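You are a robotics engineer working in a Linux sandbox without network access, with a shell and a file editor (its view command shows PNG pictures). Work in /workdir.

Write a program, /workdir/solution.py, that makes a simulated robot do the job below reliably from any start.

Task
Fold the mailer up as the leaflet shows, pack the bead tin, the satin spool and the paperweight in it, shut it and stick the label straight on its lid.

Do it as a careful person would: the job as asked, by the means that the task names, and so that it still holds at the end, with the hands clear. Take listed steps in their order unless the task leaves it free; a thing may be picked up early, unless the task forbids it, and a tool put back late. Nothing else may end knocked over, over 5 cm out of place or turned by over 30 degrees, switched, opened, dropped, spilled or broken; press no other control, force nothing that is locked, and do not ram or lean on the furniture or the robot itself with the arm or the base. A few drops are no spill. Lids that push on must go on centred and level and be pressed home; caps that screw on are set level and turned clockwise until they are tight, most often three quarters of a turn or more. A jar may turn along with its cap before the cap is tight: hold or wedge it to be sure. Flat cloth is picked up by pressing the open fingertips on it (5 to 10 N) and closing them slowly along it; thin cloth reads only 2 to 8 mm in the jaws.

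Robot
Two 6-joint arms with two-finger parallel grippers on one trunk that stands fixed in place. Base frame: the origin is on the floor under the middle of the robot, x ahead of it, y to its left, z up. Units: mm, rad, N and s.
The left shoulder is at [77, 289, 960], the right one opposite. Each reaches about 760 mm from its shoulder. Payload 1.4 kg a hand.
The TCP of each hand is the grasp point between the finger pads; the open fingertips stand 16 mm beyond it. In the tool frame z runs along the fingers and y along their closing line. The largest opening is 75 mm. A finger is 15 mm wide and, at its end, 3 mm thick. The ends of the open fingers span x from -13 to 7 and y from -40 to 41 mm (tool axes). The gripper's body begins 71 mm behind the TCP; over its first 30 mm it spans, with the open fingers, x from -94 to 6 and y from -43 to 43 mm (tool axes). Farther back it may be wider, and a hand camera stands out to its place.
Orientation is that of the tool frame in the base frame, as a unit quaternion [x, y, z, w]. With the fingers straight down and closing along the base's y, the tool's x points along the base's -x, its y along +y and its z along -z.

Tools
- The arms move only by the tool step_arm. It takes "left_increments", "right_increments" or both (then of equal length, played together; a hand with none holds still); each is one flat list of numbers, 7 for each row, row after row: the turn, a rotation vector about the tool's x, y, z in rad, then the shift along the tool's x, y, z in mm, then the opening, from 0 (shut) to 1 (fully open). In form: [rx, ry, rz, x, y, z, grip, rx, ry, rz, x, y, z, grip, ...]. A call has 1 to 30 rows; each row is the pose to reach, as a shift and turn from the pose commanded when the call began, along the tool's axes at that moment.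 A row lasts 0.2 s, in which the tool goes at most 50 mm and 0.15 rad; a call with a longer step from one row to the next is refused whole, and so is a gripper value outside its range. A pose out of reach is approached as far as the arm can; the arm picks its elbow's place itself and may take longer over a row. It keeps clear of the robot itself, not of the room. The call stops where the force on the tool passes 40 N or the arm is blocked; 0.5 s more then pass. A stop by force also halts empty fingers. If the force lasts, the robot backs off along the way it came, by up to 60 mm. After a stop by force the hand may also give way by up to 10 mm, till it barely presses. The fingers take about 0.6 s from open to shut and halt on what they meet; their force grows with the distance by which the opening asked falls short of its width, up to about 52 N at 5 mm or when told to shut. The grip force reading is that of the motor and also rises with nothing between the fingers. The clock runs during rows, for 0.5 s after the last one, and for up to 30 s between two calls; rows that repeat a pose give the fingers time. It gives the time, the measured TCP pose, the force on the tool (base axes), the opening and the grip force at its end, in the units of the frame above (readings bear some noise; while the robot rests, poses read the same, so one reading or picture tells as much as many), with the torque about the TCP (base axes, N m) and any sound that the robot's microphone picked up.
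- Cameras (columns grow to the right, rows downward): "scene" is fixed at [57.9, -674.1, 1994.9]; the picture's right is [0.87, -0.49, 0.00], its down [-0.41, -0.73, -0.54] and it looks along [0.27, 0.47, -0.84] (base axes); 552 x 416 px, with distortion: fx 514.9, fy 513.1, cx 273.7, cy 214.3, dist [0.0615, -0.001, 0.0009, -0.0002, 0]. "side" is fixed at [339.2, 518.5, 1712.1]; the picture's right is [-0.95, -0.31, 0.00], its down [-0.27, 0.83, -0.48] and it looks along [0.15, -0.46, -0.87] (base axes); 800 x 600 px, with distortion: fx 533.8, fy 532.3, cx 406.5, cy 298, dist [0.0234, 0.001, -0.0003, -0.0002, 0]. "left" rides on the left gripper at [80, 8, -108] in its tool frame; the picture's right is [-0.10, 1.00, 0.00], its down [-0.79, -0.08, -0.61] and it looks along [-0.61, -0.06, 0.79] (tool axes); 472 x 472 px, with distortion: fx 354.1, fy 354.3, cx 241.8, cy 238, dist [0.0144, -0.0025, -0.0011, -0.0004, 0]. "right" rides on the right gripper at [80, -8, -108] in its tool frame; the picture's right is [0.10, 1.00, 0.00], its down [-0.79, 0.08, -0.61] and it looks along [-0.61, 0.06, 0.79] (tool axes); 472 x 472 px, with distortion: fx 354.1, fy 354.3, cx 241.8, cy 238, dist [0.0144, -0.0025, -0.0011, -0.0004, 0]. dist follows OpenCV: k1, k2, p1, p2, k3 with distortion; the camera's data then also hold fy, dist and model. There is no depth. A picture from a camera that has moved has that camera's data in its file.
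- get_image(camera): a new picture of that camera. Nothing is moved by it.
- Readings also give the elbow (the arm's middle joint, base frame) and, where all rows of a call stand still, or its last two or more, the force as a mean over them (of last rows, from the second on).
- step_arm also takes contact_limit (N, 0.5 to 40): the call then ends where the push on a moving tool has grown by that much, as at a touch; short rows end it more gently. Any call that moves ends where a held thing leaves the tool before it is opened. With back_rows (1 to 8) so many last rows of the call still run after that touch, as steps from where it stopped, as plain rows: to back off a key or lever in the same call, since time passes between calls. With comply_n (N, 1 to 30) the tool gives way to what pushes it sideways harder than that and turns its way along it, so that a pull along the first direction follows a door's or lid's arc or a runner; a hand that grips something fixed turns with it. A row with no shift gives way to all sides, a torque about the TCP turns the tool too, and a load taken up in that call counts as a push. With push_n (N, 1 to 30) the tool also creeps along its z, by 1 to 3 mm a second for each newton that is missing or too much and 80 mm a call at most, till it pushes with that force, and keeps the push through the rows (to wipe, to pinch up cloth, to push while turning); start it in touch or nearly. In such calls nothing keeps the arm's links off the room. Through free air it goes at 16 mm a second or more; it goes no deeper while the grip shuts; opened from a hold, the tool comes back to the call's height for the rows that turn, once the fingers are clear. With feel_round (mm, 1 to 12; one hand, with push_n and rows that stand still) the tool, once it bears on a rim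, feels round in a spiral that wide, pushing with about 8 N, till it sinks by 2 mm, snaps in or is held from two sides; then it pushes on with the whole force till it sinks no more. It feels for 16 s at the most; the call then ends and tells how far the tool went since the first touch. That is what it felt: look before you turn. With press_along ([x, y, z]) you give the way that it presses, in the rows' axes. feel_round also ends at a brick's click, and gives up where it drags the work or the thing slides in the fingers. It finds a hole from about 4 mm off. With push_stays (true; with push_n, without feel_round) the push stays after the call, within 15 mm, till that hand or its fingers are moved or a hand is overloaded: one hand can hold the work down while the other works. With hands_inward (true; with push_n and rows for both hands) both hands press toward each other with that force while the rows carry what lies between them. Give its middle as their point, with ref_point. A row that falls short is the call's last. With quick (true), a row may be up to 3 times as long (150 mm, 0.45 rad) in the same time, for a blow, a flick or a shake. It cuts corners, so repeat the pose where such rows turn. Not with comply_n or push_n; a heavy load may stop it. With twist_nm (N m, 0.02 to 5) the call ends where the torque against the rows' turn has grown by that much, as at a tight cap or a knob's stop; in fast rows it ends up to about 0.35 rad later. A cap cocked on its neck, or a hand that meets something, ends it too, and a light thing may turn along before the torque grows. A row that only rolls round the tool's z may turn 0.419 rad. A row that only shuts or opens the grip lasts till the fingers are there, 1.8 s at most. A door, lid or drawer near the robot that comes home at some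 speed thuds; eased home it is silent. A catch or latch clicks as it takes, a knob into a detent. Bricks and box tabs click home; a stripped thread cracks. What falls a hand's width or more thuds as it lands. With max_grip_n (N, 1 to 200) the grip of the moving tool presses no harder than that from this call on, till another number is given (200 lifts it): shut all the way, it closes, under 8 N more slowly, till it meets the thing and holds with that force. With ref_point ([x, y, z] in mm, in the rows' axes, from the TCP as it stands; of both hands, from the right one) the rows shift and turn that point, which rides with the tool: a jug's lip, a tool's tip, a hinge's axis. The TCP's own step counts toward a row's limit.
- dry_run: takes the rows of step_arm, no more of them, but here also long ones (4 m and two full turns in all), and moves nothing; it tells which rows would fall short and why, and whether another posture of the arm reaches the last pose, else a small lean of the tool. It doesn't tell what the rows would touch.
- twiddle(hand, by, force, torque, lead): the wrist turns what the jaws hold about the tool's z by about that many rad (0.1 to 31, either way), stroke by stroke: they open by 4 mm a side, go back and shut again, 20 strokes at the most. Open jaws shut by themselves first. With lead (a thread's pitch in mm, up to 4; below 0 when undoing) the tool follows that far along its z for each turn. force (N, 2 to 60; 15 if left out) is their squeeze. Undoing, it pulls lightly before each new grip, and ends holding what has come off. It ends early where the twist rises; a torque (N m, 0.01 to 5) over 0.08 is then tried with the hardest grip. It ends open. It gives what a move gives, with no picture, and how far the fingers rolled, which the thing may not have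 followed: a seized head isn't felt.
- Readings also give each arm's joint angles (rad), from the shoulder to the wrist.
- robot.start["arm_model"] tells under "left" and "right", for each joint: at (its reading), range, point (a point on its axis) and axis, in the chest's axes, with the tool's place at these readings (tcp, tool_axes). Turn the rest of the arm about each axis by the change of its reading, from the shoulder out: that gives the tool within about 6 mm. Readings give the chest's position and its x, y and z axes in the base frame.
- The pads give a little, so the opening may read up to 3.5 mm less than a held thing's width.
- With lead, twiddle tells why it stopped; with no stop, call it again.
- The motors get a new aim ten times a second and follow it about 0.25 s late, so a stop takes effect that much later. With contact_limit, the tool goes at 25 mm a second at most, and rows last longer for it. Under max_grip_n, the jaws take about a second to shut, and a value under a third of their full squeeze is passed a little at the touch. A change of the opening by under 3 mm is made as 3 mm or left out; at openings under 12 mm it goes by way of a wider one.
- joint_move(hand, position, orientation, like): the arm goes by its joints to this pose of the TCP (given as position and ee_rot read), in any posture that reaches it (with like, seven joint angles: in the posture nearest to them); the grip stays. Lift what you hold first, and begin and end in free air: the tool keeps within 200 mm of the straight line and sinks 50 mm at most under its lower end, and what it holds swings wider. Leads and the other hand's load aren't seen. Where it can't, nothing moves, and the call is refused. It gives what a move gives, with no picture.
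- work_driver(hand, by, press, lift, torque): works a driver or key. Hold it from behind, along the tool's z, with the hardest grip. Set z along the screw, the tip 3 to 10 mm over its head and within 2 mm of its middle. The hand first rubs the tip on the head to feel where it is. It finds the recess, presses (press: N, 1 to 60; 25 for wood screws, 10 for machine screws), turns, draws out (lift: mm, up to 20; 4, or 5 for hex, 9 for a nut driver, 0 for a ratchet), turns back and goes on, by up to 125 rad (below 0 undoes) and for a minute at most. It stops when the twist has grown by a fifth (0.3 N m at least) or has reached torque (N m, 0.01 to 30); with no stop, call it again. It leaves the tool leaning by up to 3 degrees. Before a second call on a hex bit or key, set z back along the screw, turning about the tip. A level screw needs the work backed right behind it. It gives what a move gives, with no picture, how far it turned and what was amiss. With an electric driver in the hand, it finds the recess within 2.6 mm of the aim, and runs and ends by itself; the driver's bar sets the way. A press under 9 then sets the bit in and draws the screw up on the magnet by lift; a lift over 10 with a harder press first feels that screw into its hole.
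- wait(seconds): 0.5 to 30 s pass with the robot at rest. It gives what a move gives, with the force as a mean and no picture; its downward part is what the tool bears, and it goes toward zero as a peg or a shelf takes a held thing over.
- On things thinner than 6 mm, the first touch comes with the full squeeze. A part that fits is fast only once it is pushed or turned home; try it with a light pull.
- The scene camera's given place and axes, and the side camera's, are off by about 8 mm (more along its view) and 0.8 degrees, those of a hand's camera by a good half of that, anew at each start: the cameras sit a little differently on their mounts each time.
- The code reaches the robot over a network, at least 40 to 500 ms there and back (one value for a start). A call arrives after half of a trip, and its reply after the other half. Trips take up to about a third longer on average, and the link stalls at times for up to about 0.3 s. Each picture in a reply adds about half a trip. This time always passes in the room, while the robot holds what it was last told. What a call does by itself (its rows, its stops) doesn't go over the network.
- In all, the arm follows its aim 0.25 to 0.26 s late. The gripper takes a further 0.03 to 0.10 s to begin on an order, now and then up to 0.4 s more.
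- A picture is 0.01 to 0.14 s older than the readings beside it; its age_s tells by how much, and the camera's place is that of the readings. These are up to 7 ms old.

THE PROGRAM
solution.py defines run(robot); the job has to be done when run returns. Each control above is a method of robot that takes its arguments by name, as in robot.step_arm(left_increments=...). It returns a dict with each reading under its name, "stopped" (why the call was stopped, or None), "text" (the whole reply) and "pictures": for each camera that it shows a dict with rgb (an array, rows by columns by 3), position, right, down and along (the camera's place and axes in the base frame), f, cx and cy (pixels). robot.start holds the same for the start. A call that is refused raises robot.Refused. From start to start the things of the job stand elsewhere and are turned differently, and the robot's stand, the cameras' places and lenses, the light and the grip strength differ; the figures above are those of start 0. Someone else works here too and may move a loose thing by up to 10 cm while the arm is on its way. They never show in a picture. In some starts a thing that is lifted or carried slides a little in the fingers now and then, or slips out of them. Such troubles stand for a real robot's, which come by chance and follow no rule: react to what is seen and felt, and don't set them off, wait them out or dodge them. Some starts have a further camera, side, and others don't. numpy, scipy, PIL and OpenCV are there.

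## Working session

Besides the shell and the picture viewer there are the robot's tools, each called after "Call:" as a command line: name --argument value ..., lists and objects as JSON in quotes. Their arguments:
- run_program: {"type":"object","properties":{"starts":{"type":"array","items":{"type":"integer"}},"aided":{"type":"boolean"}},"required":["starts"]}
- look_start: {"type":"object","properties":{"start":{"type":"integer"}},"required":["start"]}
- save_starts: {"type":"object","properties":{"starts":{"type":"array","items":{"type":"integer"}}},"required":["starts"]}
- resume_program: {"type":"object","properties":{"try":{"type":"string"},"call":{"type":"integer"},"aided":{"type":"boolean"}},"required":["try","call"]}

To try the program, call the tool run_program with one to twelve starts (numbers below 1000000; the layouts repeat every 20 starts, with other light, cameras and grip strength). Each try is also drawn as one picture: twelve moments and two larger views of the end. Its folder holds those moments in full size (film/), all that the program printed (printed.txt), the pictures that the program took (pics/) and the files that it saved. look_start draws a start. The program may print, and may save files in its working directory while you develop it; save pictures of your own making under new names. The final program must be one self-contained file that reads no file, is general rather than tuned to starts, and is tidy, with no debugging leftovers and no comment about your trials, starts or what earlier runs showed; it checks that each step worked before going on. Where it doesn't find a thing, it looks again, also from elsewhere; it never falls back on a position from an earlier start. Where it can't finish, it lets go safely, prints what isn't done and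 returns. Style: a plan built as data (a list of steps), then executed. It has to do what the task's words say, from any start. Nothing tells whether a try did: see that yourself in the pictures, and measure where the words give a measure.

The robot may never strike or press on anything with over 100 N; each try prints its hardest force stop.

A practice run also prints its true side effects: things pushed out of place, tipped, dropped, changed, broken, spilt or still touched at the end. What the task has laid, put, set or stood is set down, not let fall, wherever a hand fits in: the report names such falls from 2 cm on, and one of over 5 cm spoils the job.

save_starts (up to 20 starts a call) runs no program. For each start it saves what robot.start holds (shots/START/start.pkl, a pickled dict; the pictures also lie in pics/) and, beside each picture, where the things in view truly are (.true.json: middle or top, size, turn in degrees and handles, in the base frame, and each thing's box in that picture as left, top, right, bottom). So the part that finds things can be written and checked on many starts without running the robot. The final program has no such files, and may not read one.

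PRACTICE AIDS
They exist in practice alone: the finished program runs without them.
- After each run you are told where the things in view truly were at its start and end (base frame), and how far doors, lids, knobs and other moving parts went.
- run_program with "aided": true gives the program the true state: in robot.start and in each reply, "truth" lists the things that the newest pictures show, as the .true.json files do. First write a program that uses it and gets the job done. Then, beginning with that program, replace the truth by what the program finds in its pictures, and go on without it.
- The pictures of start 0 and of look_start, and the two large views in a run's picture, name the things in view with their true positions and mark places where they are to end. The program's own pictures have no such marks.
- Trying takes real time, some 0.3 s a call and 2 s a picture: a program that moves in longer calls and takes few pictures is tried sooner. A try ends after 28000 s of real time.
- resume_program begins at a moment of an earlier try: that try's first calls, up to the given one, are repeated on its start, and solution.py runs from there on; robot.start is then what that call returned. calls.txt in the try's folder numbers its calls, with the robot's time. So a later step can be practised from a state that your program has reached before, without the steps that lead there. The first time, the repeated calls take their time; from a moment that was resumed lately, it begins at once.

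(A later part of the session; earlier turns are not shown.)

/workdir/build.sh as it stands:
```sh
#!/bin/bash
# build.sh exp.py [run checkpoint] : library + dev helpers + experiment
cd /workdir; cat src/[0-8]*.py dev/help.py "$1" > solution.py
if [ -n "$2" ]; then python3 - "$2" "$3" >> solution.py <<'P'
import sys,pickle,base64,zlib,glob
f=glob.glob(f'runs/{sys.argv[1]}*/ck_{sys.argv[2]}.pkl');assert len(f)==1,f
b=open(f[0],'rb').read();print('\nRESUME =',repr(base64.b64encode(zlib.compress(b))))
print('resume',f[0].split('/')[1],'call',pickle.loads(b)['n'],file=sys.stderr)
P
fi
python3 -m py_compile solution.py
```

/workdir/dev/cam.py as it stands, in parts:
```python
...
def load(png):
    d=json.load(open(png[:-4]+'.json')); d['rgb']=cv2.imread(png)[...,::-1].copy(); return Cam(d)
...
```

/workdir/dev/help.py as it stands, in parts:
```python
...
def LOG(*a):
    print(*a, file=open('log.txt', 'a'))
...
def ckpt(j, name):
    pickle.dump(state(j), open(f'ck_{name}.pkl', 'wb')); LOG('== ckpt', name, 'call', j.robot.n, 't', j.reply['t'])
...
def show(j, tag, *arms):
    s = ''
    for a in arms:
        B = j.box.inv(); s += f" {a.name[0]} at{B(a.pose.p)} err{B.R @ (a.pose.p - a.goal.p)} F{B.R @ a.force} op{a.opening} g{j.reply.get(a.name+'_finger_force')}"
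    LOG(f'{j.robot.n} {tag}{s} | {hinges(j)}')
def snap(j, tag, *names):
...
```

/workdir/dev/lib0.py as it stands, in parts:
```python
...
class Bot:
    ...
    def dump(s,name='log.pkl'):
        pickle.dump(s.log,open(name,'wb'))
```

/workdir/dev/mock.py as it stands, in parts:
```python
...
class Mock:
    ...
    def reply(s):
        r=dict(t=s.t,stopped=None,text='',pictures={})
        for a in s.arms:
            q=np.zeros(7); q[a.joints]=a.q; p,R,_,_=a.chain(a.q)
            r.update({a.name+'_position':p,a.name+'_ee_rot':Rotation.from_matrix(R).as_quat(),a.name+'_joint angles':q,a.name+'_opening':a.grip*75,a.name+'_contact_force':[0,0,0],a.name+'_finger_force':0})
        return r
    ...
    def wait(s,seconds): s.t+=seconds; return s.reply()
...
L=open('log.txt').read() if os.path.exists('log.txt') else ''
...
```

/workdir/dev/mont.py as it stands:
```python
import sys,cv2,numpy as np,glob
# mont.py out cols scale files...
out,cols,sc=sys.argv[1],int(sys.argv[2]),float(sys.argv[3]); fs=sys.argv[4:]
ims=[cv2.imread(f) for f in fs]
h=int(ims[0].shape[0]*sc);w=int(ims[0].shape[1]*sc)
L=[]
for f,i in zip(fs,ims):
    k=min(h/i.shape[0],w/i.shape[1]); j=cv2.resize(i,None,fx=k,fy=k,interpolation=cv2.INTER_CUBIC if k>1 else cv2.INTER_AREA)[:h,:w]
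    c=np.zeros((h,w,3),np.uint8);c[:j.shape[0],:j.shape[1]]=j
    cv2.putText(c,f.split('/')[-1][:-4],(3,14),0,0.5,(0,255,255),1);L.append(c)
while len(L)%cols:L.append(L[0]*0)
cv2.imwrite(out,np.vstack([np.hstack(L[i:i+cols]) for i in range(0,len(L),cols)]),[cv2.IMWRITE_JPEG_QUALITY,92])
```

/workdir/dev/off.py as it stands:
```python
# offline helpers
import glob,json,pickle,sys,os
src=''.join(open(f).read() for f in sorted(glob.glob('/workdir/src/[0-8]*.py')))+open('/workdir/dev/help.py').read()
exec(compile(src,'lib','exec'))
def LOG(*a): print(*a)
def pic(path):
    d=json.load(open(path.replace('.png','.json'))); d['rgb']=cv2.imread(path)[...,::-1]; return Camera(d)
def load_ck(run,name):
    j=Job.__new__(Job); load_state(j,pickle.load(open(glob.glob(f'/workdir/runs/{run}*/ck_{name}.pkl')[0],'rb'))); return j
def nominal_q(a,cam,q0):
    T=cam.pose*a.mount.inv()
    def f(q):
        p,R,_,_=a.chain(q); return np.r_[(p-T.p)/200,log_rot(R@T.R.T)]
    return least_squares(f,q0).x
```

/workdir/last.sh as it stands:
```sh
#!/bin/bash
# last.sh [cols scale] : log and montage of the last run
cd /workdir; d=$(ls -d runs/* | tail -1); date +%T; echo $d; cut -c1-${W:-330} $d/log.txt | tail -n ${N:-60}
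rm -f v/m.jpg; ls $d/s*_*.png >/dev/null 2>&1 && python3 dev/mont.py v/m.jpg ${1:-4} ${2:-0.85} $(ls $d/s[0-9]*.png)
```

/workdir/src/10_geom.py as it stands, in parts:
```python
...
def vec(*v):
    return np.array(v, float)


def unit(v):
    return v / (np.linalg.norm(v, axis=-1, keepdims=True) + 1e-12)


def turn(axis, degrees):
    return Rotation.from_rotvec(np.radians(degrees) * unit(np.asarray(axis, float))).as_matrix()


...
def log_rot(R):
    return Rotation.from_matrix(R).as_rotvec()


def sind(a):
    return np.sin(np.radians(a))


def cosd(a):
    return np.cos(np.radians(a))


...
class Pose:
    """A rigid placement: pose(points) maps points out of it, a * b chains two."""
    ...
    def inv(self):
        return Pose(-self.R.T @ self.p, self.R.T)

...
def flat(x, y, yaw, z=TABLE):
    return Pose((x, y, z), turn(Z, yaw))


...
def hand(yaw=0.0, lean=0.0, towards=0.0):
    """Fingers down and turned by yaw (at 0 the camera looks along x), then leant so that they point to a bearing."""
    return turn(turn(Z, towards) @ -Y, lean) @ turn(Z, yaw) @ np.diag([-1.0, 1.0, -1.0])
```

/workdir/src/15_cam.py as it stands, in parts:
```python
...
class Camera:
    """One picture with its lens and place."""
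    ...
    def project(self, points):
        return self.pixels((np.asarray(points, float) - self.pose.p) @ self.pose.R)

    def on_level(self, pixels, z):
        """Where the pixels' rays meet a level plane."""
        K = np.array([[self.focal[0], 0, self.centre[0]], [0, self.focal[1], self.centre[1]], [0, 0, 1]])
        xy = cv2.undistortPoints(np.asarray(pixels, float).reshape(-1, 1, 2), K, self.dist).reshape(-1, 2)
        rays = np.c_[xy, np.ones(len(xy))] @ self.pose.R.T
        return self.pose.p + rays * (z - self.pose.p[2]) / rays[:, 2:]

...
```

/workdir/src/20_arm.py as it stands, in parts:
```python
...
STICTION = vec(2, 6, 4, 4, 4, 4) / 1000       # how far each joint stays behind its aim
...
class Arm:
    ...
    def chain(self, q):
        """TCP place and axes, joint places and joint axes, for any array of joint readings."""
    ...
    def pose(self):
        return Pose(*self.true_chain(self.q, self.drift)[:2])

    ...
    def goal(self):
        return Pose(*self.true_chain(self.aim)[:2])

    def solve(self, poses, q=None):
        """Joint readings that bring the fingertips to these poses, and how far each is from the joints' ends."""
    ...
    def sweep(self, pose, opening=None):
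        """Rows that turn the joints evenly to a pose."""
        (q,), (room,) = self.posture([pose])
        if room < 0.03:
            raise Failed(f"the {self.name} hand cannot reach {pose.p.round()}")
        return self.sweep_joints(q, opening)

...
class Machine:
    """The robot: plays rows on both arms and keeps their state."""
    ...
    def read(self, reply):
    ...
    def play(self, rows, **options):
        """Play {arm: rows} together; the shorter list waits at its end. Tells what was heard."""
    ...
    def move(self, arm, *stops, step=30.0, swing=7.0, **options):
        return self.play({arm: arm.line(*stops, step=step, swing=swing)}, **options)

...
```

View /workdir/v/m.jpg

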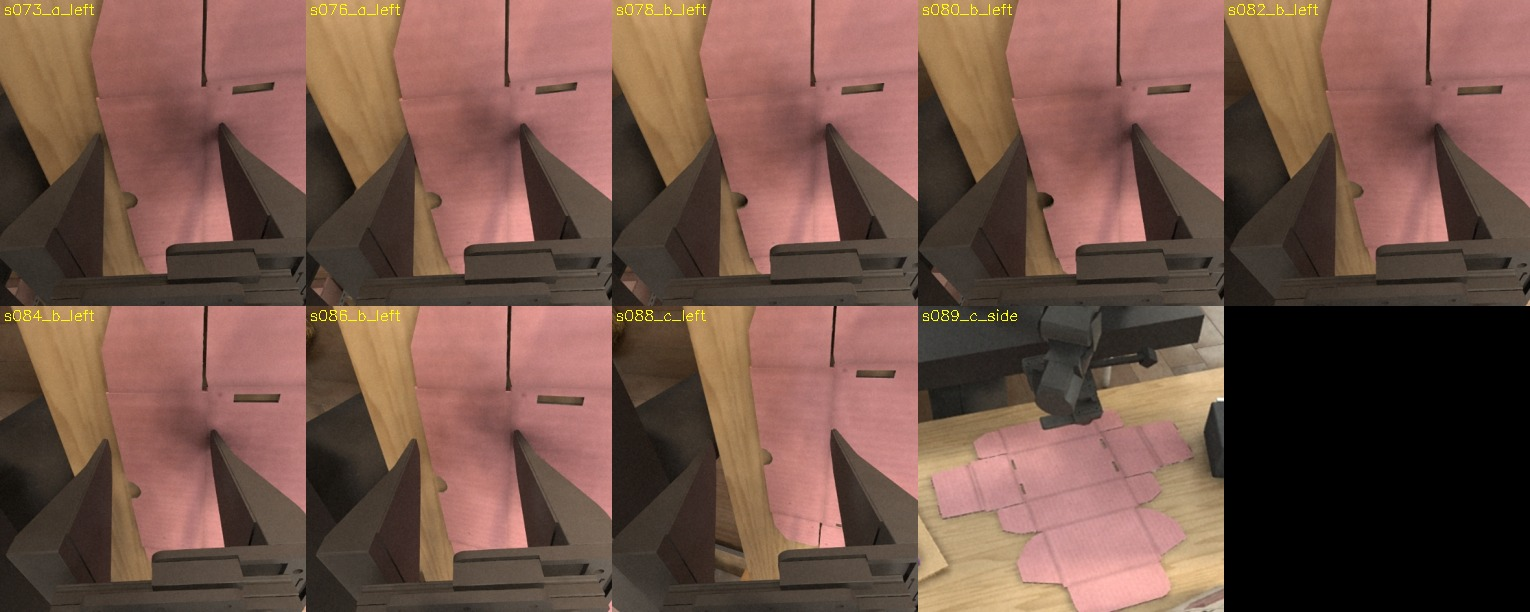

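```bash
cd /workdir; cat > dev/e2.py <<'E'
def experiment(j):
    B=j.box; L,R=j.arms
    y=45
    def G(xi,zi,op,tilt):
        Rr=turn(Y,tilt); return B*Pose(vec(xi,y,zi)+Rr@vec(-op/2,0,0),Rr@hand(-90))
    j.play({L:L.sweep(G(-45,80,75,-2),75)}); j.move(L,G(-45,15,75,-2)); j.move(L,G(-45,6,75,-2),step=3)
    j.move(L,G(-45,-16,75,-2),step=4); show(j,'down',L)
    for op in (69,66):
        j.move(L,op,G(-45-(75-op)/2,-16,op,-2)); show(j,f'op{op}',L)
    for t,op in ((6,66),(14,66),(22,66),(32,66)):
        j.move(L,op,G(-49.5,-16,op,t),swing=2); show(j,f't{t}',L); snap(j,'b','left')
    j.move(L,75,G(-49.5,-16,66,32)); snap(j,'c','left');j.read(j.robot.wait(seconds=5)); snap(j,'c','left','side')
    j.move(L,G(-49.5,60,66,0)); snap(j,'c','left');ckpt(j,'a')
E
./build.sh dev/e2.py 011 cal; python3 dev/mock.py
```

```text
mock t 23 okresume 011_start14 call 67
```

Call:
resume_program --try "011_start14" --call 67 --aided true

```text
start 14: the program ran to its end; ended at 138 s after 21 calls; force stops 0; side effects: none; picture: runs/015_start14/film.png
truly, at the start (base frame, mm): mailer middle [356.0, 108.0, 741.0], turned -88.0 degrees; bead tin middle [399.0, -214.0, 758.0], turned -74.0 degrees; mailer inside top [360.0, 108.0, 743.0], turned -88.0 degrees; satin spool middle [312.0, -230.0, 758.0], turned -74.0 degrees; paperweight middle [482.0, -185.0, 758.0], turned -68.0 degrees; label middle [371.0, 424.0, 815.0], turned -107.0 degrees; mailer left outer wall middle [352.0, 228.0, 741.0], turned to -0.0 degrees (shut 90.0, open 0.0); mailer left wall top middle [350.0, 263.0, 741.0], turned to 0.0 degrees (shut 90.0, open 0.0); mailer left front ear middle [268.0, 213.0, 741.0], turned to -0.0 degrees (shut 90.0, open 0.0); mailer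 left back ear middle [436.0, 220.0, 741.0], turned to 0.0 degrees (shut 90.0, open 0.0); mailer front wall middle [271.0, 105.0, 741.0], turned to 0.0 degrees (shut 90.0, open 0.0); mailer left inner wall middle [349.0, 297.0, 741.0], turned to 0.0 degrees (shut 90.0, open 0.0); mailer back wall middle [442.0, 111.0, 741.0], turned to -0.0 degrees (shut 90.0, open 0.0); mailer left lid wing middle [522.0, 215.0, 741.0], turned to 0.0 degrees (shut 90.0, open 0.0); mailer lid middle [526.0, 115.0, 741.0], turned to -0.0 degrees (shut 90.0, open 0.0); mailer right outer wall middle [361.0, -12.0, 741.0], turned to -0.0 degrees (shut 90.0, open 0.0)
truly, at the end (base frame, mm): mailer middle [355.0, 108.0, 742.0], turned -88.0 degrees; bead tin middle [399.0, -214.0, 758.0], turned -74.0 degrees; mailer inside top [359.0, 108.0, 743.0], turned -88.0 degrees; satin spool middle [312.0, -230.0, 758.0], turned -74.0 degrees; paperweight middle [482.0, -185.0, 758.0], turned -68.0 degrees; label middle [371.0, 424.0, 815.0], turned -107.0 degrees; mailer front wall middle [270.0, 105.0, 746.0], turned to 8.8 degrees (shut 90.0, open 0.0); mailer left front ear middle [267.0, 213.0, 746.0], turned to 0.0 degrees (shut 90.0, open 0.0); mailer left outer wall middle [350.0, 228.0, 742.0], turned to 0.0 degrees (shut 90.0, open 0.0); mailer left wall top middle [349.0, 263.0, 742.0], turned to -0.0 degrees (shut 90.0, open 0.0); mailer right front ear middle [276.0, -4.0, 746.0], turned to 0.0 degrees (shut 90.0, open 0.0); mailer left inner wall middle [348.0, 297.0, 742.0], turned to -0.0 degrees (shut 90.0, open 0.0); mailer back wall middle [441.0, 112.0, 742.0], turned to -0.0 degrees (shut 90.0, open 0.0); mailer left back ear middle [435.0, 220.0, 742.0], turned to 0.0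 degrees (shut 90.0, open 0.0); mailer right outer wall middle [360.0, -12.0, 742.0], turned to 0.0 degrees (shut 90.0, open 0.0); mailer right wall top middle [361.0, -47.0, 742.0], turned to -0.0 degrees (shut 90.0, open 0.0)
truly, parts that move: mailer left outer wall turns from 90 (shut) to 0 (open) degrees: -0 at the start, -0 to -0 on the way, 0 at the end; mailer left wall top turns from 90 (shut) to 0 (open) degrees: 0 at the start, 0 to 0 on the way, -0 at the end; mailer left front ear turns from 90 (shut) to 0 (open) degrees: -0 at the start, -0 to -0 on the way, 0 at the end; mailer left back ear turns from 90 (shut) to 0 (open) degrees: 0 at the start, 0 to 0 on the way, 0 at the end; mailer front wall turns from 90 (shut) to 0 (open) degrees: 0 at the start, 0 to 26.3 on the way, 8.8 at the end; mailer left inner wall turns from 90 (shut) to 0 (open) degrees: 0 at the start, 0 to 0 on the way, -0 at the end; mailer back wall turns from 90 (shut) to 0 (open) degrees: -0 at the start, -0 to -0 on the way, -0 at the end; mailer left lid wing turns from 90 (shut) to 0 (open) degrees: 0 at the start, 0 to 0 on the way, 0 at the end
```

```bash
cd /workdir; ./last.sh 4 0.65
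```

```text
23:23:40
runs/015_start14
71 down l at[-80.8  46.3   1.8] err[ 1.7  1.3 19.1] F[-4.7  0.7 22.2] op74.8 g0.0 | M[356.0, 108.0, 741.0] 2 tilt0 
72 op69 l at[-81.   46.1   1.8] err[ 1.5  1.1 19. ] F[-1.8  0.8 20.3] op69.7 g5.8 | M[355.0, 108.0, 741.0] 2 tilt0 
73 op66 l at[-81.5  46.2   1.7] err[ 1.   1.2 18.9] F[-1.6 -2.  19.9] op68.3 g13.3 | M[355.0, 108.0, 741.0] 2 tilt0 
74 t6 l at[-81.9  45.1   6.4] err[ 0.4  0.1 19. ] F[-1.7 -4.8 14.7] op68.1 g11.7 | M[355.0, 108.0, 741.0] 2 tilt0 fw=8
75 snap b | M[355.0, 108.0, 741.0] 2 tilt0 fw=8
76 t14 l at[-80.9  45.   11.4] err[ 0.6  0.  19.4] F[-5.4  1.3 13.2] op67.4 g8.2 | M[355.0, 108.0, 741.0] 2 tilt0 fw=18
77 snap b | M[355.0, 108.0, 741.0] 2 tilt0 fw=18
78 t22 l at[-79.4  45.3  15.9] err[ 0.7  0.3 19.6] F[-2.7 -0.4 11.3] op66.7 g5.4 | M[355.0, 108.0, 741.0] 2 tilt0 fw=26
79 snap b | M[355.0, 108.0, 741.0] 2 tilt0 fw=26
80 t32 l at[-76.9  45.5  21.7] err[ 0.6  0.5 20.2] F[-0.  -0.5 10.3] op65.3 g0.1 | M[355.0, 108.0, 742.0] 2 tilt0 fw=9
81 snap b | M[355.0, 108.0, 742.0] 2 tilt0 fw=9
83 snap c | M[355.0, 108.0, 741.0] 2 tilt0 fw=9
86 snap c | M[355.0, 108.0, 741.0] 2 tilt0 fw=9
88 snap c | M[355.0, 108.0, 742.0] 2 tilt0 fw=9
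== ckpt a call 88 t 138.1
```

View /workdir/v/m.jpg

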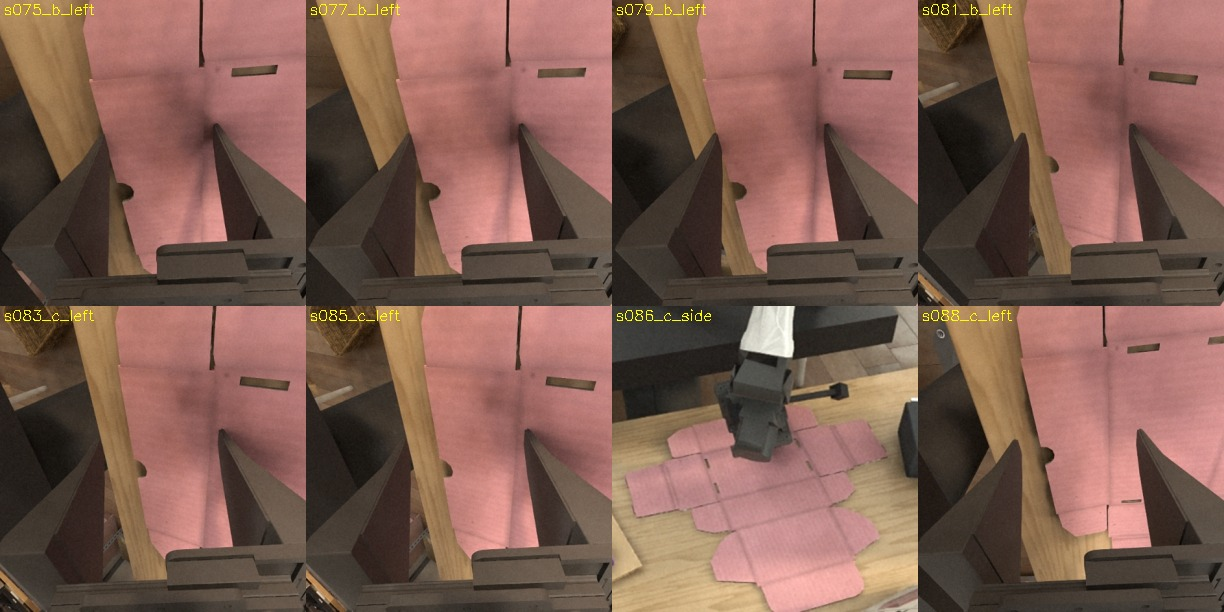

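```bash
cd /workdir; cat >> dev/help.py <<'E'
def tru(j, name):
    return j.robot.truth['mailer ' + name]['now']
def sync(j):
    """box pose from the truth (the model's frame is off the true one by a fixed pose)"""
    m = j.robot.truth['mailer']; T = flat(*m['centre'][:2], m['yaw'] + 90)
    if not hasattr(j, 'off'): j.off = j.box * T.inv()
    j.box = j.off * T
E
cat > dev/e2.py <<'E'
def experiment(j):
    B=j.box; L,R=j.arms
    y=45
    def G(xi,zi,op,tilt):
        Rr=turn(Y,tilt); return B*Pose(vec(xi,y,zi)+Rr@vec(-op/2,0,0),Rr@hand(-90))
    snap(j,'s','left')
    for cyc in range(2):
        th=tru(j,'front wall'); ex,ez=-54-63.4*cosd(th),1.1+63.4*sind(th)
        xi=ex+72; j.move(L,75,G(xi,60,75,0),G(xi,8,75,0)); j.move(L,G(xi,-14,75,0),step=4)
        j.move(L,68,G(xi-3.5,-14,68,0)); show(j,'pinch',L); xi-=3.5
        d0=np.hypot(xi-ex,ez-2.2); h=ez-2.2
        for t in (th+12,th+24,th+36):
            ex,ez=-54-63.4*cosd(t),1.1+63.4*sind(t); d=np.hypot(xi-ex,ez-2.2); op=np.sqrt(d*d-h*h)
            tilt=np.degrees(np.arctan2(ez-2.2,xi-ex)-np.arctan2(h,op))
            j.move(L,op-2,G(xi,-14,op,tilt),swing=2); show(j,f't{t:.0f} tilt{tilt:.0f}',L)
        snap(j,'b','left')
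        j.move(L,75,G(xi,0,op,tilt),G(xi,70,75,tilt),G(xi,70,75,0)); snap(j,'c','left'); ckpt(j,f'c{cyc}')
    th=tru(j,'front wall'); ex=-54-63.4*cosd(th)
    j.move(L,75,G(-51,70,75,0),G(-51,8,75,0)); j.move(L,G(-51,-10,75,0),step=4)
    for op in (50,40,30,20,10,2):
        j.move(L,op,G(-51,-10,op,0)); show(j,f'op{op}',L)
    snap(j,'d','left'); j.move(L,60,G(-51,8,2,0)); snap(j,'d','left'); ckpt(j,'d')
E
./build.sh dev/e2.py 015 a; sed -i "s/^m=Mock/tru=lambda j,n:20\nsync=lambda j:0\nm=Mock/" dev/mock.py; python3 dev/mock.py
```

```text
mock t 29 okresume 015_start14 call 88
```

Call:
resume_program --try "015_start14" --call 88 --aided true

```text
start 14: the program ran to its end; ended at 169 s after 24 calls; force stops 1, the hardest at 40 N; side effects: none; picture: runs/016_start14/film.png
truly, at the start (base frame, mm): mailer middle [356.0, 108.0, 741.0], turned -88.0 degrees; bead tin middle [399.0, -214.0, 758.0], turned -74.0 degrees; mailer inside top [360.0, 108.0, 743.0], turned -88.0 degrees; satin spool middle [312.0, -230.0, 758.0], turned -74.0 degrees; paperweight middle [482.0, -185.0, 758.0], turned -68.0 degrees; label middle [371.0, 424.0, 815.0], turned -107.0 degrees; mailer left outer wall middle [352.0, 228.0, 741.0], turned to -0.0 degrees (shut 90.0, open 0.0); mailer left wall top middle [350.0, 263.0, 741.0], turned to 0.0 degrees (shut 90.0, open 0.0); mailer left front ear middle [268.0, 213.0, 741.0], turned to -0.0 degrees (shut 90.0, open 0.0); mailer left back ear middle [436.0, 220.0, 741.0], turned to 0.0 degrees (shut 90.0, open 0.0); mailer front wall middle [271.0, 105.0, 741.0], turned to 0.0 degrees (shut 90.0, open 0.0); mailer left inner wall middle [349.0, 297.0, 741.0], turned to 0.0 degrees (shut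 90.0, open 0.0); mailer back wall middle [442.0, 111.0, 741.0], turned to -0.0 degrees (shut 90.0, open 0.0); mailer left lid wing middle [522.0, 215.0, 741.0], turned to 0.0 degrees (shut 90.0, open 0.0); mailer lid middle [526.0, 115.0, 741.0], turned to -0.0 degrees (shut 90.0, open 0.0); mailer right outer wall middle [361.0, -12.0, 741.0], turned to -0.0 degrees (shut 90.0, open 0.0)
truly, at the end (base frame, mm): mailer middle [376.0, 108.0, 742.0], turned -88.0 degrees; bead tin middle [399.0, -214.0, 758.0], turned -74.0 degrees; mailer inside top [380.0, 109.0, 743.0], turned -88.0 degrees; satin spool middle [312.0, -230.0, 758.0], turned -74.0 degrees; paperweight middle [482.0, -185.0, 758.0], turned -68.0 degrees; label middle [371.0, 424.0, 815.0], turned -107.0 degrees; mailer front wall middle [292.0, 106.0, 750.0], turned to 16.1 degrees (shut 90.0, open 0.0); mailer left front ear middle [290.0, 214.0, 750.0], turned to -0.0 degrees (shut 90.0, open 0.0); mailer left outer wall middle [372.0, 228.0, 742.0], turned to 0.5 degrees (shut 90.0, open 0.0); mailer left wall top middle [371.0, 263.0, 742.0], turned to -0.1 degrees (shut 90.0, open 0.0); mailer right front ear middle [297.0, -3.0, 750.0], turned to -0.0 degrees (shut 90.0, open 0.0); mailer left inner wall middle [370.0, 297.0, 742.0], turned to -0.1 degrees (shut 90.0, open 0.0); mailer back wall middle [462.0, 111.0, 741.0], turned to -0.0 degrees (shut 90.0, open 0.0); mailer left back ear middle [457.0, 220.0, 742.0], turned to 0.2 degrees (shut 90.0, open 0.0); mailer right outer wall middle [380.0, -12.0, 742.0], turned to 0.3 degrees (shut 90.0, open 0.0); mailer right wall top middle [381.0, -46.0, 742.0], turned to -0.1 degrees (shut 90.0, open 0.0)
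truly, parts that move: mailer left outer wall turns from 90 (shut) to 0 (open) degrees: -0 at the start, -0 to 0.8 on the way, 0.5 at the end; mailer left wall top turns from 90 (shut) to 0 (open) degrees: 0 at the start, -0.1 to 0 on the way, -0.1 at the end; mailer left front ear turns from 90 (shut) to 0 (open) degrees: -0 at the start, -0 to -0 on the way, -0 at the end; mailer left back ear turns from 90 (shut) to 0 (open) degrees: 0 at the start, 0 to 0.2 on the way, 0.2 at the end; mailer front wall turns from 90 (shut) to 0 (open) degrees: 0 at the start, 0 to 36 on the way, 16.1 at the end; mailer left inner wall turns from 90 (shut) to 0 (open) degrees: 0 at the start, -0.1 to 0 on the way, -0.1 at the end; mailer back wall turns from 90 (shut) to 0 (open) degrees: -0 at the start, -0 to -0 on the way, -0 at the end; mailer left lid wing turns from 90 (shut) to 0 (open) degrees: 0 at the start, 0 to 0 on the way, 0 at the end
EXC
```

```bash
cd /workdir; ./last.sh 4 0.65
```

```text
23:26:41
runs/016_start14
89 snap s | M[355.0, 108.0, 742.0] 2 tilt0 fw=9
92 pinch l at[-80.   45.6   2.7] err[ 2.2  0.6 16.7] F[-4.4  0.8 17.7] op70.6 g10.6 | M[355.0, 108.0, 741.0] 2 tilt0 fw=9
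93 t21 tilt11 l at[-80.1  44.5   9.5] err[ 1.4 -0.5 17. ] F[-3.4 -1.1 14.8] op66.2 g4.7 | M[357.0, 108.0, 741.0] 2 tilt0 fw=22
94 t33 tilt22 l at[-78.2  44.9  16.2] err[ 1.2 -0.1 17.5] F[-2.5 -0.6 10.6] op66.0 g2.7 | M[357.0, 108.0, 741.0] 2 tilt0 fw=31
95 t45 tilt33 l at[-76.5  44.7  21.6] err[-0.5 -0.3 17.4] F[0.  0.3 8.1] op63.0 g0.1 | M[358.0, 108.0, 742.0] 2 tilt0 fw=11
96 snap b | M[358.0, 108.0, 742.0] 2 tilt0 fw=11
98 snap c | M[358.0, 108.0, 742.0] 2 tilt0 fw=11
== ckpt c0 call 98 t 150.3
101 pinch l at[-79.8  45.    2.7] err[ 1.9  0.  16.7] F[-5.8 -0.5 17.3] op68.1 g0.0 | M[357.0, 108.0, 741.0] 2 tilt0 fw=11
102 t23 tilt11 l at[-79.   44.4   9.3] err[ 2.1 -0.6 16.9] F[-3.3  0.1 12.5] op66.5 g7.3 | M[357.0, 108.0, 741.0] 2 tilt0 fw=23 Low=1
103 t35 tilt22 l at[-77.1  45.1  16. ] err[ 1.8  0.1 17.4] F[-1.5  0.9 10.9] op65.5 g2.4 | M[357.0, 108.0, 741.0] 2 tilt0 fw=36 Low=1
104 t47 tilt33 l at[-75.   44.7  22.1] err[ 0.5 -0.3 18.1] F[-1.4  0.2  8.7] op64.9 g0.1 | M[357.0, 108.0, 741.0] 2 tilt0 fw=15 Low=1
105 snap b | M[357.0, 108.0, 741.0] 2 tilt0 fw=15 Low=1
107 snap c | M[357.0, 108.0, 742.0] 2 tilt0 fw=15 Low=1
== ckpt c1 call 107 t 162.4
110 op50 l at[-75.1  45.6   4.7] err[ 0.9  0.6 14.7] F[-4.9 -1.4 14.7] op52.4 g11.3 | M[368.0, 108.0, 742.0] 2 tilt0 fw=17 Low=1
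111 op40 l at[-71.8  45.1   8.2] err[-0.8  0.1 18.2] F[-5.6 -1.  16.8] op43.9 g19.2 | M[374.0, 108.0, 742.0] 2 tilt0 fw=20 Low=1
   call 112 ['stops so far: 1, the hardest at 40 N', 'stopped in row 1 (left hand): the force on the tool passed its limit at 40 N (the readings are from after the stop); the commanded pose is now the measured one'] stopped in row 1 (left hand): the force on the tool passed its limit at 40 N (the readings are from after the stop
Traceback (most recent call last):
  File "solution.py", line 601, in run
    experiment(j)
    ~~~~~~~~~~^^^
  File "solution.py", line 631, in experiment
    j.move(L,op,G(-51,-10,op,0)); show(j,f'op{op}',L)
    ~~~~~~^^^^^^^^^^^^^^^^^^^^^^
  File "solution.py", line 335, in move
    return self.play({arm: arm.line(*stops, step=step, swing=swing)}, **options)
           ~~~~~~~~~^^^^^^^^^^^^^^^^^^^^^^^^^^^^^^^^^^^^^^^^^^^^^^^^^^^^^^^^^^^^
  File "solution.py", line 331, in play
    raise Failed(f"the arm stopped short: {self.reply['stopped'] or 'out of reach'}")
<run_path>.Failed: the arm stopped short: stopped in row 1 (left hand): the force on the tool passed its limit at 40 N (the readings are from after the stop); the commanded pose is now the measured one
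```

View /workdir/v/m.jpg

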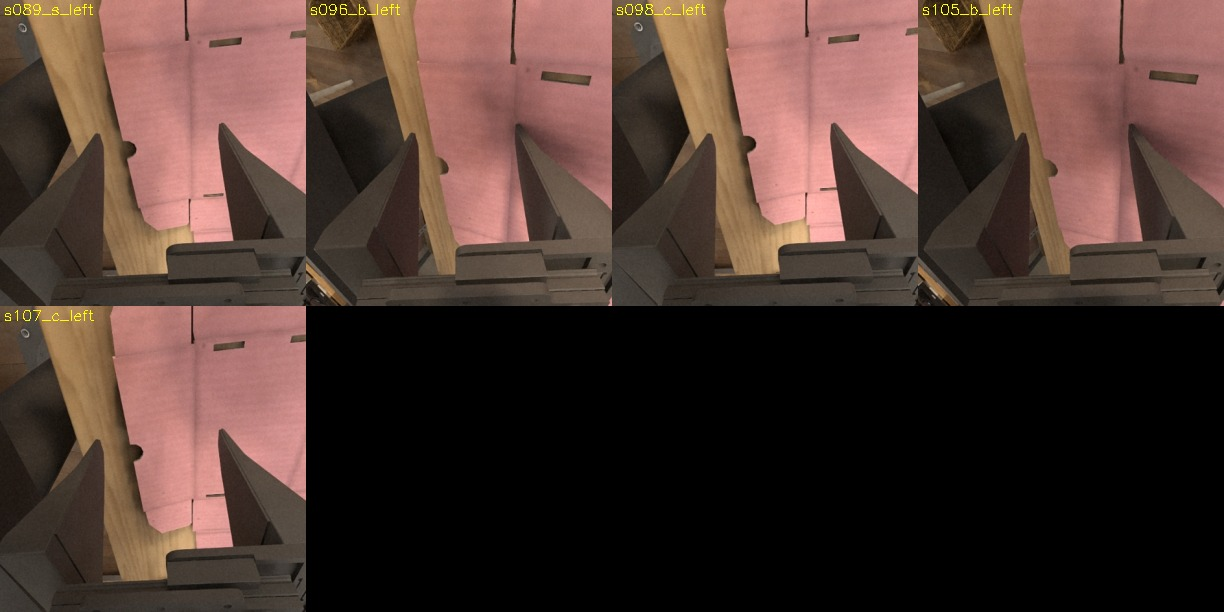

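```bash
cd /workdir; cat > t4.py <<'E'
exec(open('dev/off.py').read())
ims=[]
for s,name in ((0,'side'),(14,'side'),(3,'side'),(0,'scene')):
    st=pickle.load(open(f'shots/{s}/start.pkl','rb')); c=Camera(st['pictures'][name]); m=Machine(type('R',(),{'start':st}))
    k=1.3 if name=='side' else 1.885
    im=cv2.resize(c.rgb[...,::-1],None,fx=k,fy=k,interpolation=cv2.INTER_CUBIC)
    for a in m.arms:
        p,R,P,A=a.chain(a.q); uv=c.project(np.vstack([P,p]))*k
        cv2.polylines(im,[np.int32(uv)],False,(0,255,0),1)
        for x,u in zip(P,uv): cv2.circle(im,tuple(np.int32(u)),int(k*35*c.focal[0]/((x-c.pose.p)@c.pose.R[:,2])),(0,255,255),1)
    for z,col in ((900,(255,0,0)),):
        cv2.polylines(im,[np.int32(c.project([(110,-380,z),(110,380,z),(-100,380,z),(-100,-380,z)])*k)],True,col,1)
    ims.append(im[:780,:1040])
cv2.imwrite('v/m.jpg',np.vstack([np.hstack(ims[:2]),np.hstack(ims[2:])])[::1,::1])
a=m.left;print(a.points,np.linalg.norm(np.diff(a.points,axis=0),axis=1))
E
python3 t4.py
```

```text
[[  60.   300.   919.2]
 [  76.9  289.4  960.1]
 [ 143.9  247.4 1212. ]
 [ 357.4  113.9 1196.7]
 [ 390.9   92.9 1122.7]
 [ 357.4  113.7 1087.4]] [ 45.5 264.  252.3  83.9  52.9]
```

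View /workdir/v/m.jpg

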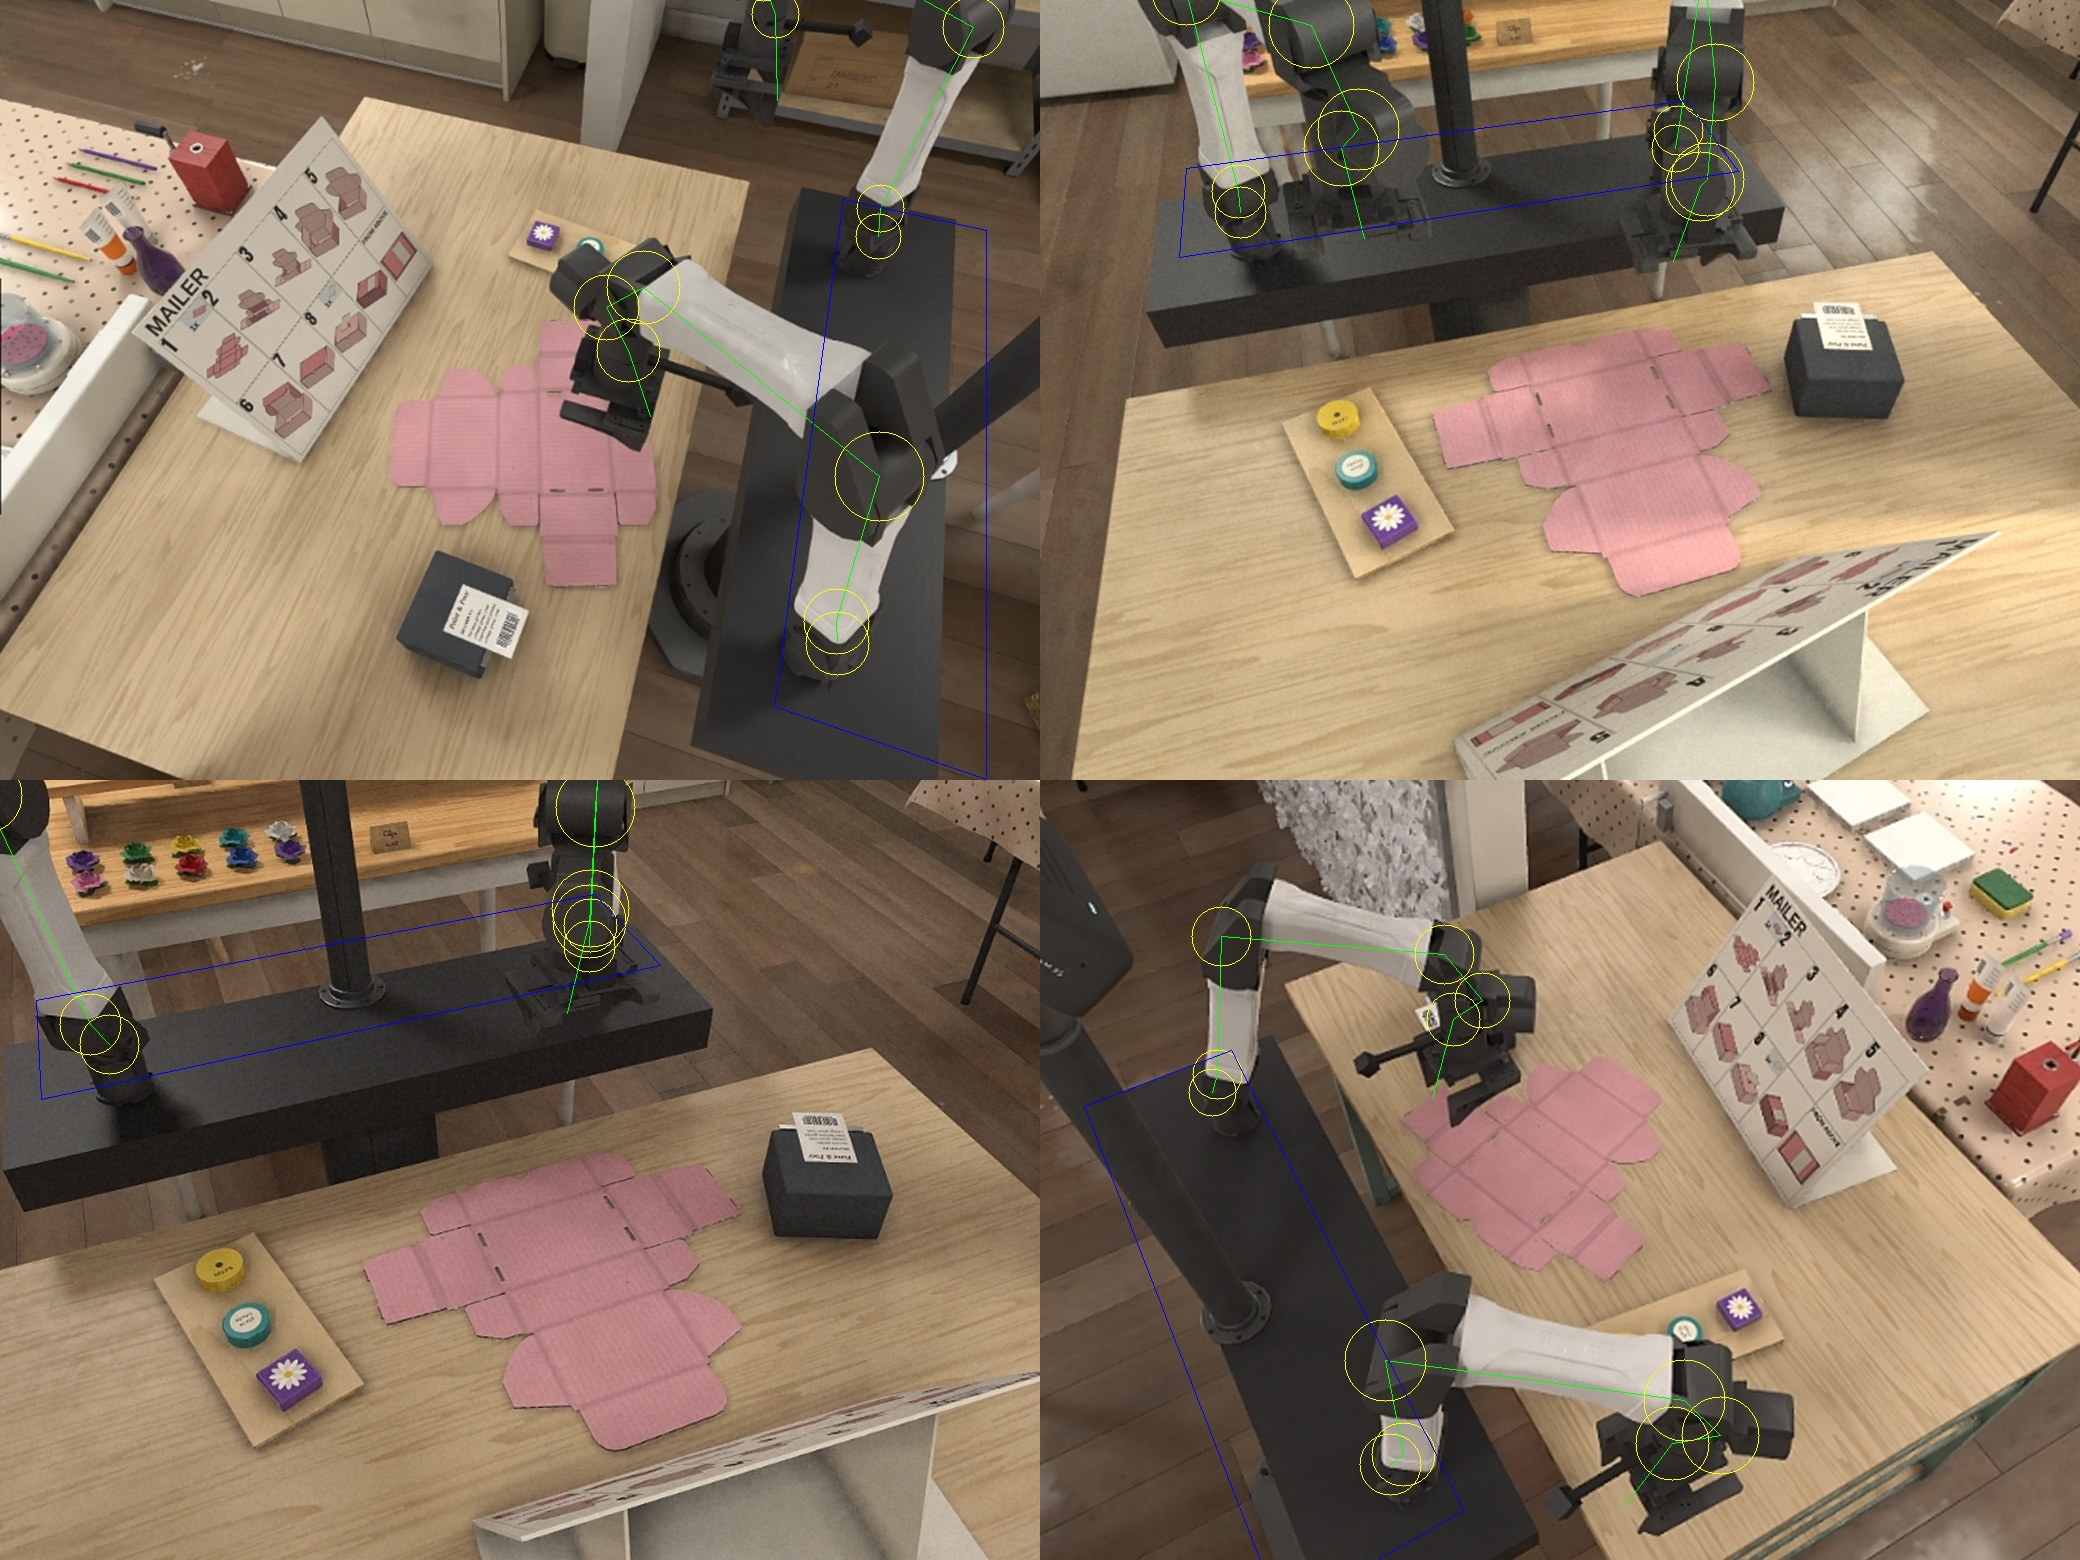

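```bash
cd /workdir; cat > t4.py <<'E'
exec(open('dev/off.py').read())
def ray(s,name,u,v):
    c=Camera(pickle.load(open(f'shots/{s}/start.pkl','rb'))['pictures'][name]); k=1.3 if name=='side' else 1.885
    return c.pose.p,unit(c.on_level([(u/k,v/k)],800)[0]-c.pose.p)
def tri(*rs):
    A=sum(np.eye(3)-np.outer(d,d) for p,d in rs); return np.linalg.solve(A,sum((np.eye(3)-np.outer(d,d))@p for p,d in rs))
print('front-left top',tri(ray(0,'side',692,745),ray(0,'scene',232,257),ray(14,'side',744,208),ray(3,'side',712,228)))
print('front-right top',tri(ray(0,'side',800,188),ray(14,'side',108,312),ray(3,'side',4,390)))
print('front-right bottom',tri(ray(14,'side',122,346),ray(3,'side',20,430)))
L=[]
for s in range(20):
    T={}
    for f in glob.glob(f'shots/{s}/pics/*.true.json'):
        d=json.load(open(f))
        for t in (d if isinstance(d,list) else d.get('things',d)): T[t['name']]=t
    m,l=T['mailer'],T['label']; B=flat(*m['centre'][:2],m['yaw']+90)
    F=flat(*l['centre'][:2],l['yaw']+90)*Pose((39,0,0)); c=F([(60,60,0),(60,-60,0),(-60,-60,0),(-60,60,0)])
    tin=T['bead tin']; K=flat(*tin['centre'][:2],tin['yaw']+90)*Pose((0,5,0))
    b=K([(130,60,0),(-130,60,0),(130,-60,0),(-130,-60,0)]); b=b[np.argsort(-b[:,1])[:2]]
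    d=lambda x:(x-B.p)[...,:2].round().astype(int).tolist()
    print(s,B.p[:2].astype(int),round(B.yaw),'feeder',d(c[1:3]),'board',d(b))
    L.append(dict(box=(*B.p[:2],B.yaw),feeder=(*F.p[:2],F.yaw),board=(*K.p[:2],K.yaw),items=[T[n]['centre'] for n in ('bead tin','satin spool','paperweight')]))
pickle.dump(L,open('dev/layouts.pkl','wb'))
E
python3 t4.py
```

```text
front-left top [173.  429.9 858.8]
front-right top [ 169.2 -427.   864.7]
front-right bottom [ 100.2 -453.4  748.3]
0 [403  73] 19 feeder [[127, 239], [7, 245]] board [[-45, -271], [213, -307]]
1 [327  89] -9 feeder [[42, 259], [-77, 272]] board [[162, -197], [-90, -260]]
2 [299 158] 11 feeder [[145, 285], [25, 277]] board [[-7, -240], [232, -341]]
3 [370 125] 1 feeder [[95, 238], [-16, 285]] board [[122, -260], [-129, -327]]
4 [371 108] -12 feeder [[88, 298], [-31, 313]] board [[130, -191], [-122, -254]]
5 [456  39] 20 feeder [[6, 262], [-109, 297]] board [[113, -217], [-144, -258]]
6 [431  43] 18 feeder [[84, 232], [-34, 255]] board [[115, -278], [-144, -292]]
7 [324 187] 12 feeder [[109, 245], [-11, 241]] board [[-152, -318], [107, -336]]
8 [362 151] 37 feeder [[-20, 249], [-128, 301]] board [[-118, -252], [137, -306]]
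9 [413 211] -7 feeder [[73, 218], [-31, 278]] board [[180, -254], [-80, -254]]
10 [388  91] 36 feeder [[57, 227], [-60, 200]] board [[103, -308], [-155, -344]]
11 [301  65] -5 feeder [[125, 260], [6, 275]] board [[188, -254], [-72, -263]]
12 [449  78] -31 feeder [[34, 303], [-84, 282]] board [[-87, -212], [-137, -321]]
13 [462 134] 2 feeder [[59, 244], [-45, 302]] board [[118, -214], [-130, -294]]
14 [356 108] 2 feeder [[92, 230], [-23, 265]] board [[150, -224], [-100, -295]]
15 [443 -50] -18 feeder [[96, 320], [-24, 309]] board [[114, -233], [-146, -233]]
16 [310  34] 26 feeder [[158, 265], [47, 219]] board [[143, -267], [-116, -285]]
17 [321 126] 15 feeder [[144, 283], [44, 216]] board [[-126, -255], [124, -326]]
18 [426  60] -21 feeder [[36, 239], [-74, 288]] board [[130, -282], [-129, -296]]
19 [303 193] 33 feeder [[89, 270], [-30, 280]] board [[193, -237], [-65, -268]]
```

```bash
cd /workdir; cat >> dev/help.py <<'E'
_read = Machine.read
def _logged_read(self, reply):
    _read(self, reply)
    with open('rec.txt', 'a') as f:
        for a in self.arms:
            print(a.side, *(a.aim + a.drift * STICTION + a.trim), *a.q, *a.force, *reply.get(a.name + '_wrist_torque', (0, 0, 0)), file=f)
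Machine.read = _logged_read
E
cat > dev/e2.py <<'E'
def experiment(j):
    B=j.box; L,R=j.arms
    y=45
    def G(xi,zi,op,tilt):
        Rr=turn(Y,tilt); return B*Pose(vec(xi,y,zi)+Rr@vec(-op/2,0,0),Rr@hand(-90))
    j.play({L:L.sweep(G(-45,80,75,-2),75)}); j.move(L,G(-45,15,75,-2)); j.move(L,G(-45,6,75,-2),step=3)
    j.move(L,G(-45,-20,75,-2),step=4); show(j,'down',L)
    j.move(L,55,G(-45-3,-20,69,-2),max_grip_n=9); show(j,f'op',L)
    for t,op in ((10,69),(20,68),(30,68),(40,67)):
        j.move(L,G(-48,-20-t/4,op,t),swing=2); show(j,f't{t}',L); LOG(np.degrees(log_rot(L.pose.R@L.goal.R.T)))
    snap(j,'b','left')
    j.move(L,75,G(-48,0,67,40),max_grip_n=200);j.move(L,G(-48,60,75,40),G(-48,70,75,0)); snap(j,'c','left'); ckpt(j,'a')
    th=tru(j,'front wall')
    def F(ang,s,n=0):
        # fingers along a panel at angle ang, tips s from the hinge, n towards the inside
        Rr=turn(Y,ang-90); return B*Pose(vec(-54,y,1.1)+Rr@vec(n,0,s),Rr@hand(-90))
    lean=72; rel=lean-th; d=16; w=d*np.tan(np.radians(rel))+3
    def K(th,lean,w,d):
        # outer pad on the edge, d from its tip
        Rr=turn(Y,lean-90); return B*Pose(vec(-54-63.4*cosd(th),y,1.1+63.4*sind(th))+Rr@vec(w/2-1.5,0,-d),Rr@hand(-90))
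    j.move(L,w+6,K(th,lean,w,-15)); j.move(L,K(th,lean,w,d),step=5); show(j,'fork',L); snap(j,'d','left')
    for f in (.25,.5,.75,1):
        r=rel*(1-f); ww=d*np.tan(np.radians(r))+3
        j.move(L,ww if f<1 else 0,K(lean-r,lean,ww,d),step=2); show(j,f'f{f}',L)
    snap(j,'e','left')
    for ang in (90,112):
        j.move(L,F(ang,63.4-d),swing=4); show(j,f'a{ang}',L)
    j.move(L,30,F(112,63.4-d)); j.move(L,F(112,80)); snap(j,'f','left','side'); ckpt(j,'b')
E
./build.sh dev/e2.py 011 cal; python3 dev/mock.py
```

```text
EXC
mock t 17 Traceback (most recent call last):
  File "solution.py", line 601, in run
  File "solution.py", line 629, in experiment
  File "solution.py", line 335, in move
  File "solution.py", line 269, in line
Failed: the left hand cannot reach [268. 152. 824.]

resume 011_start14 call 67
```

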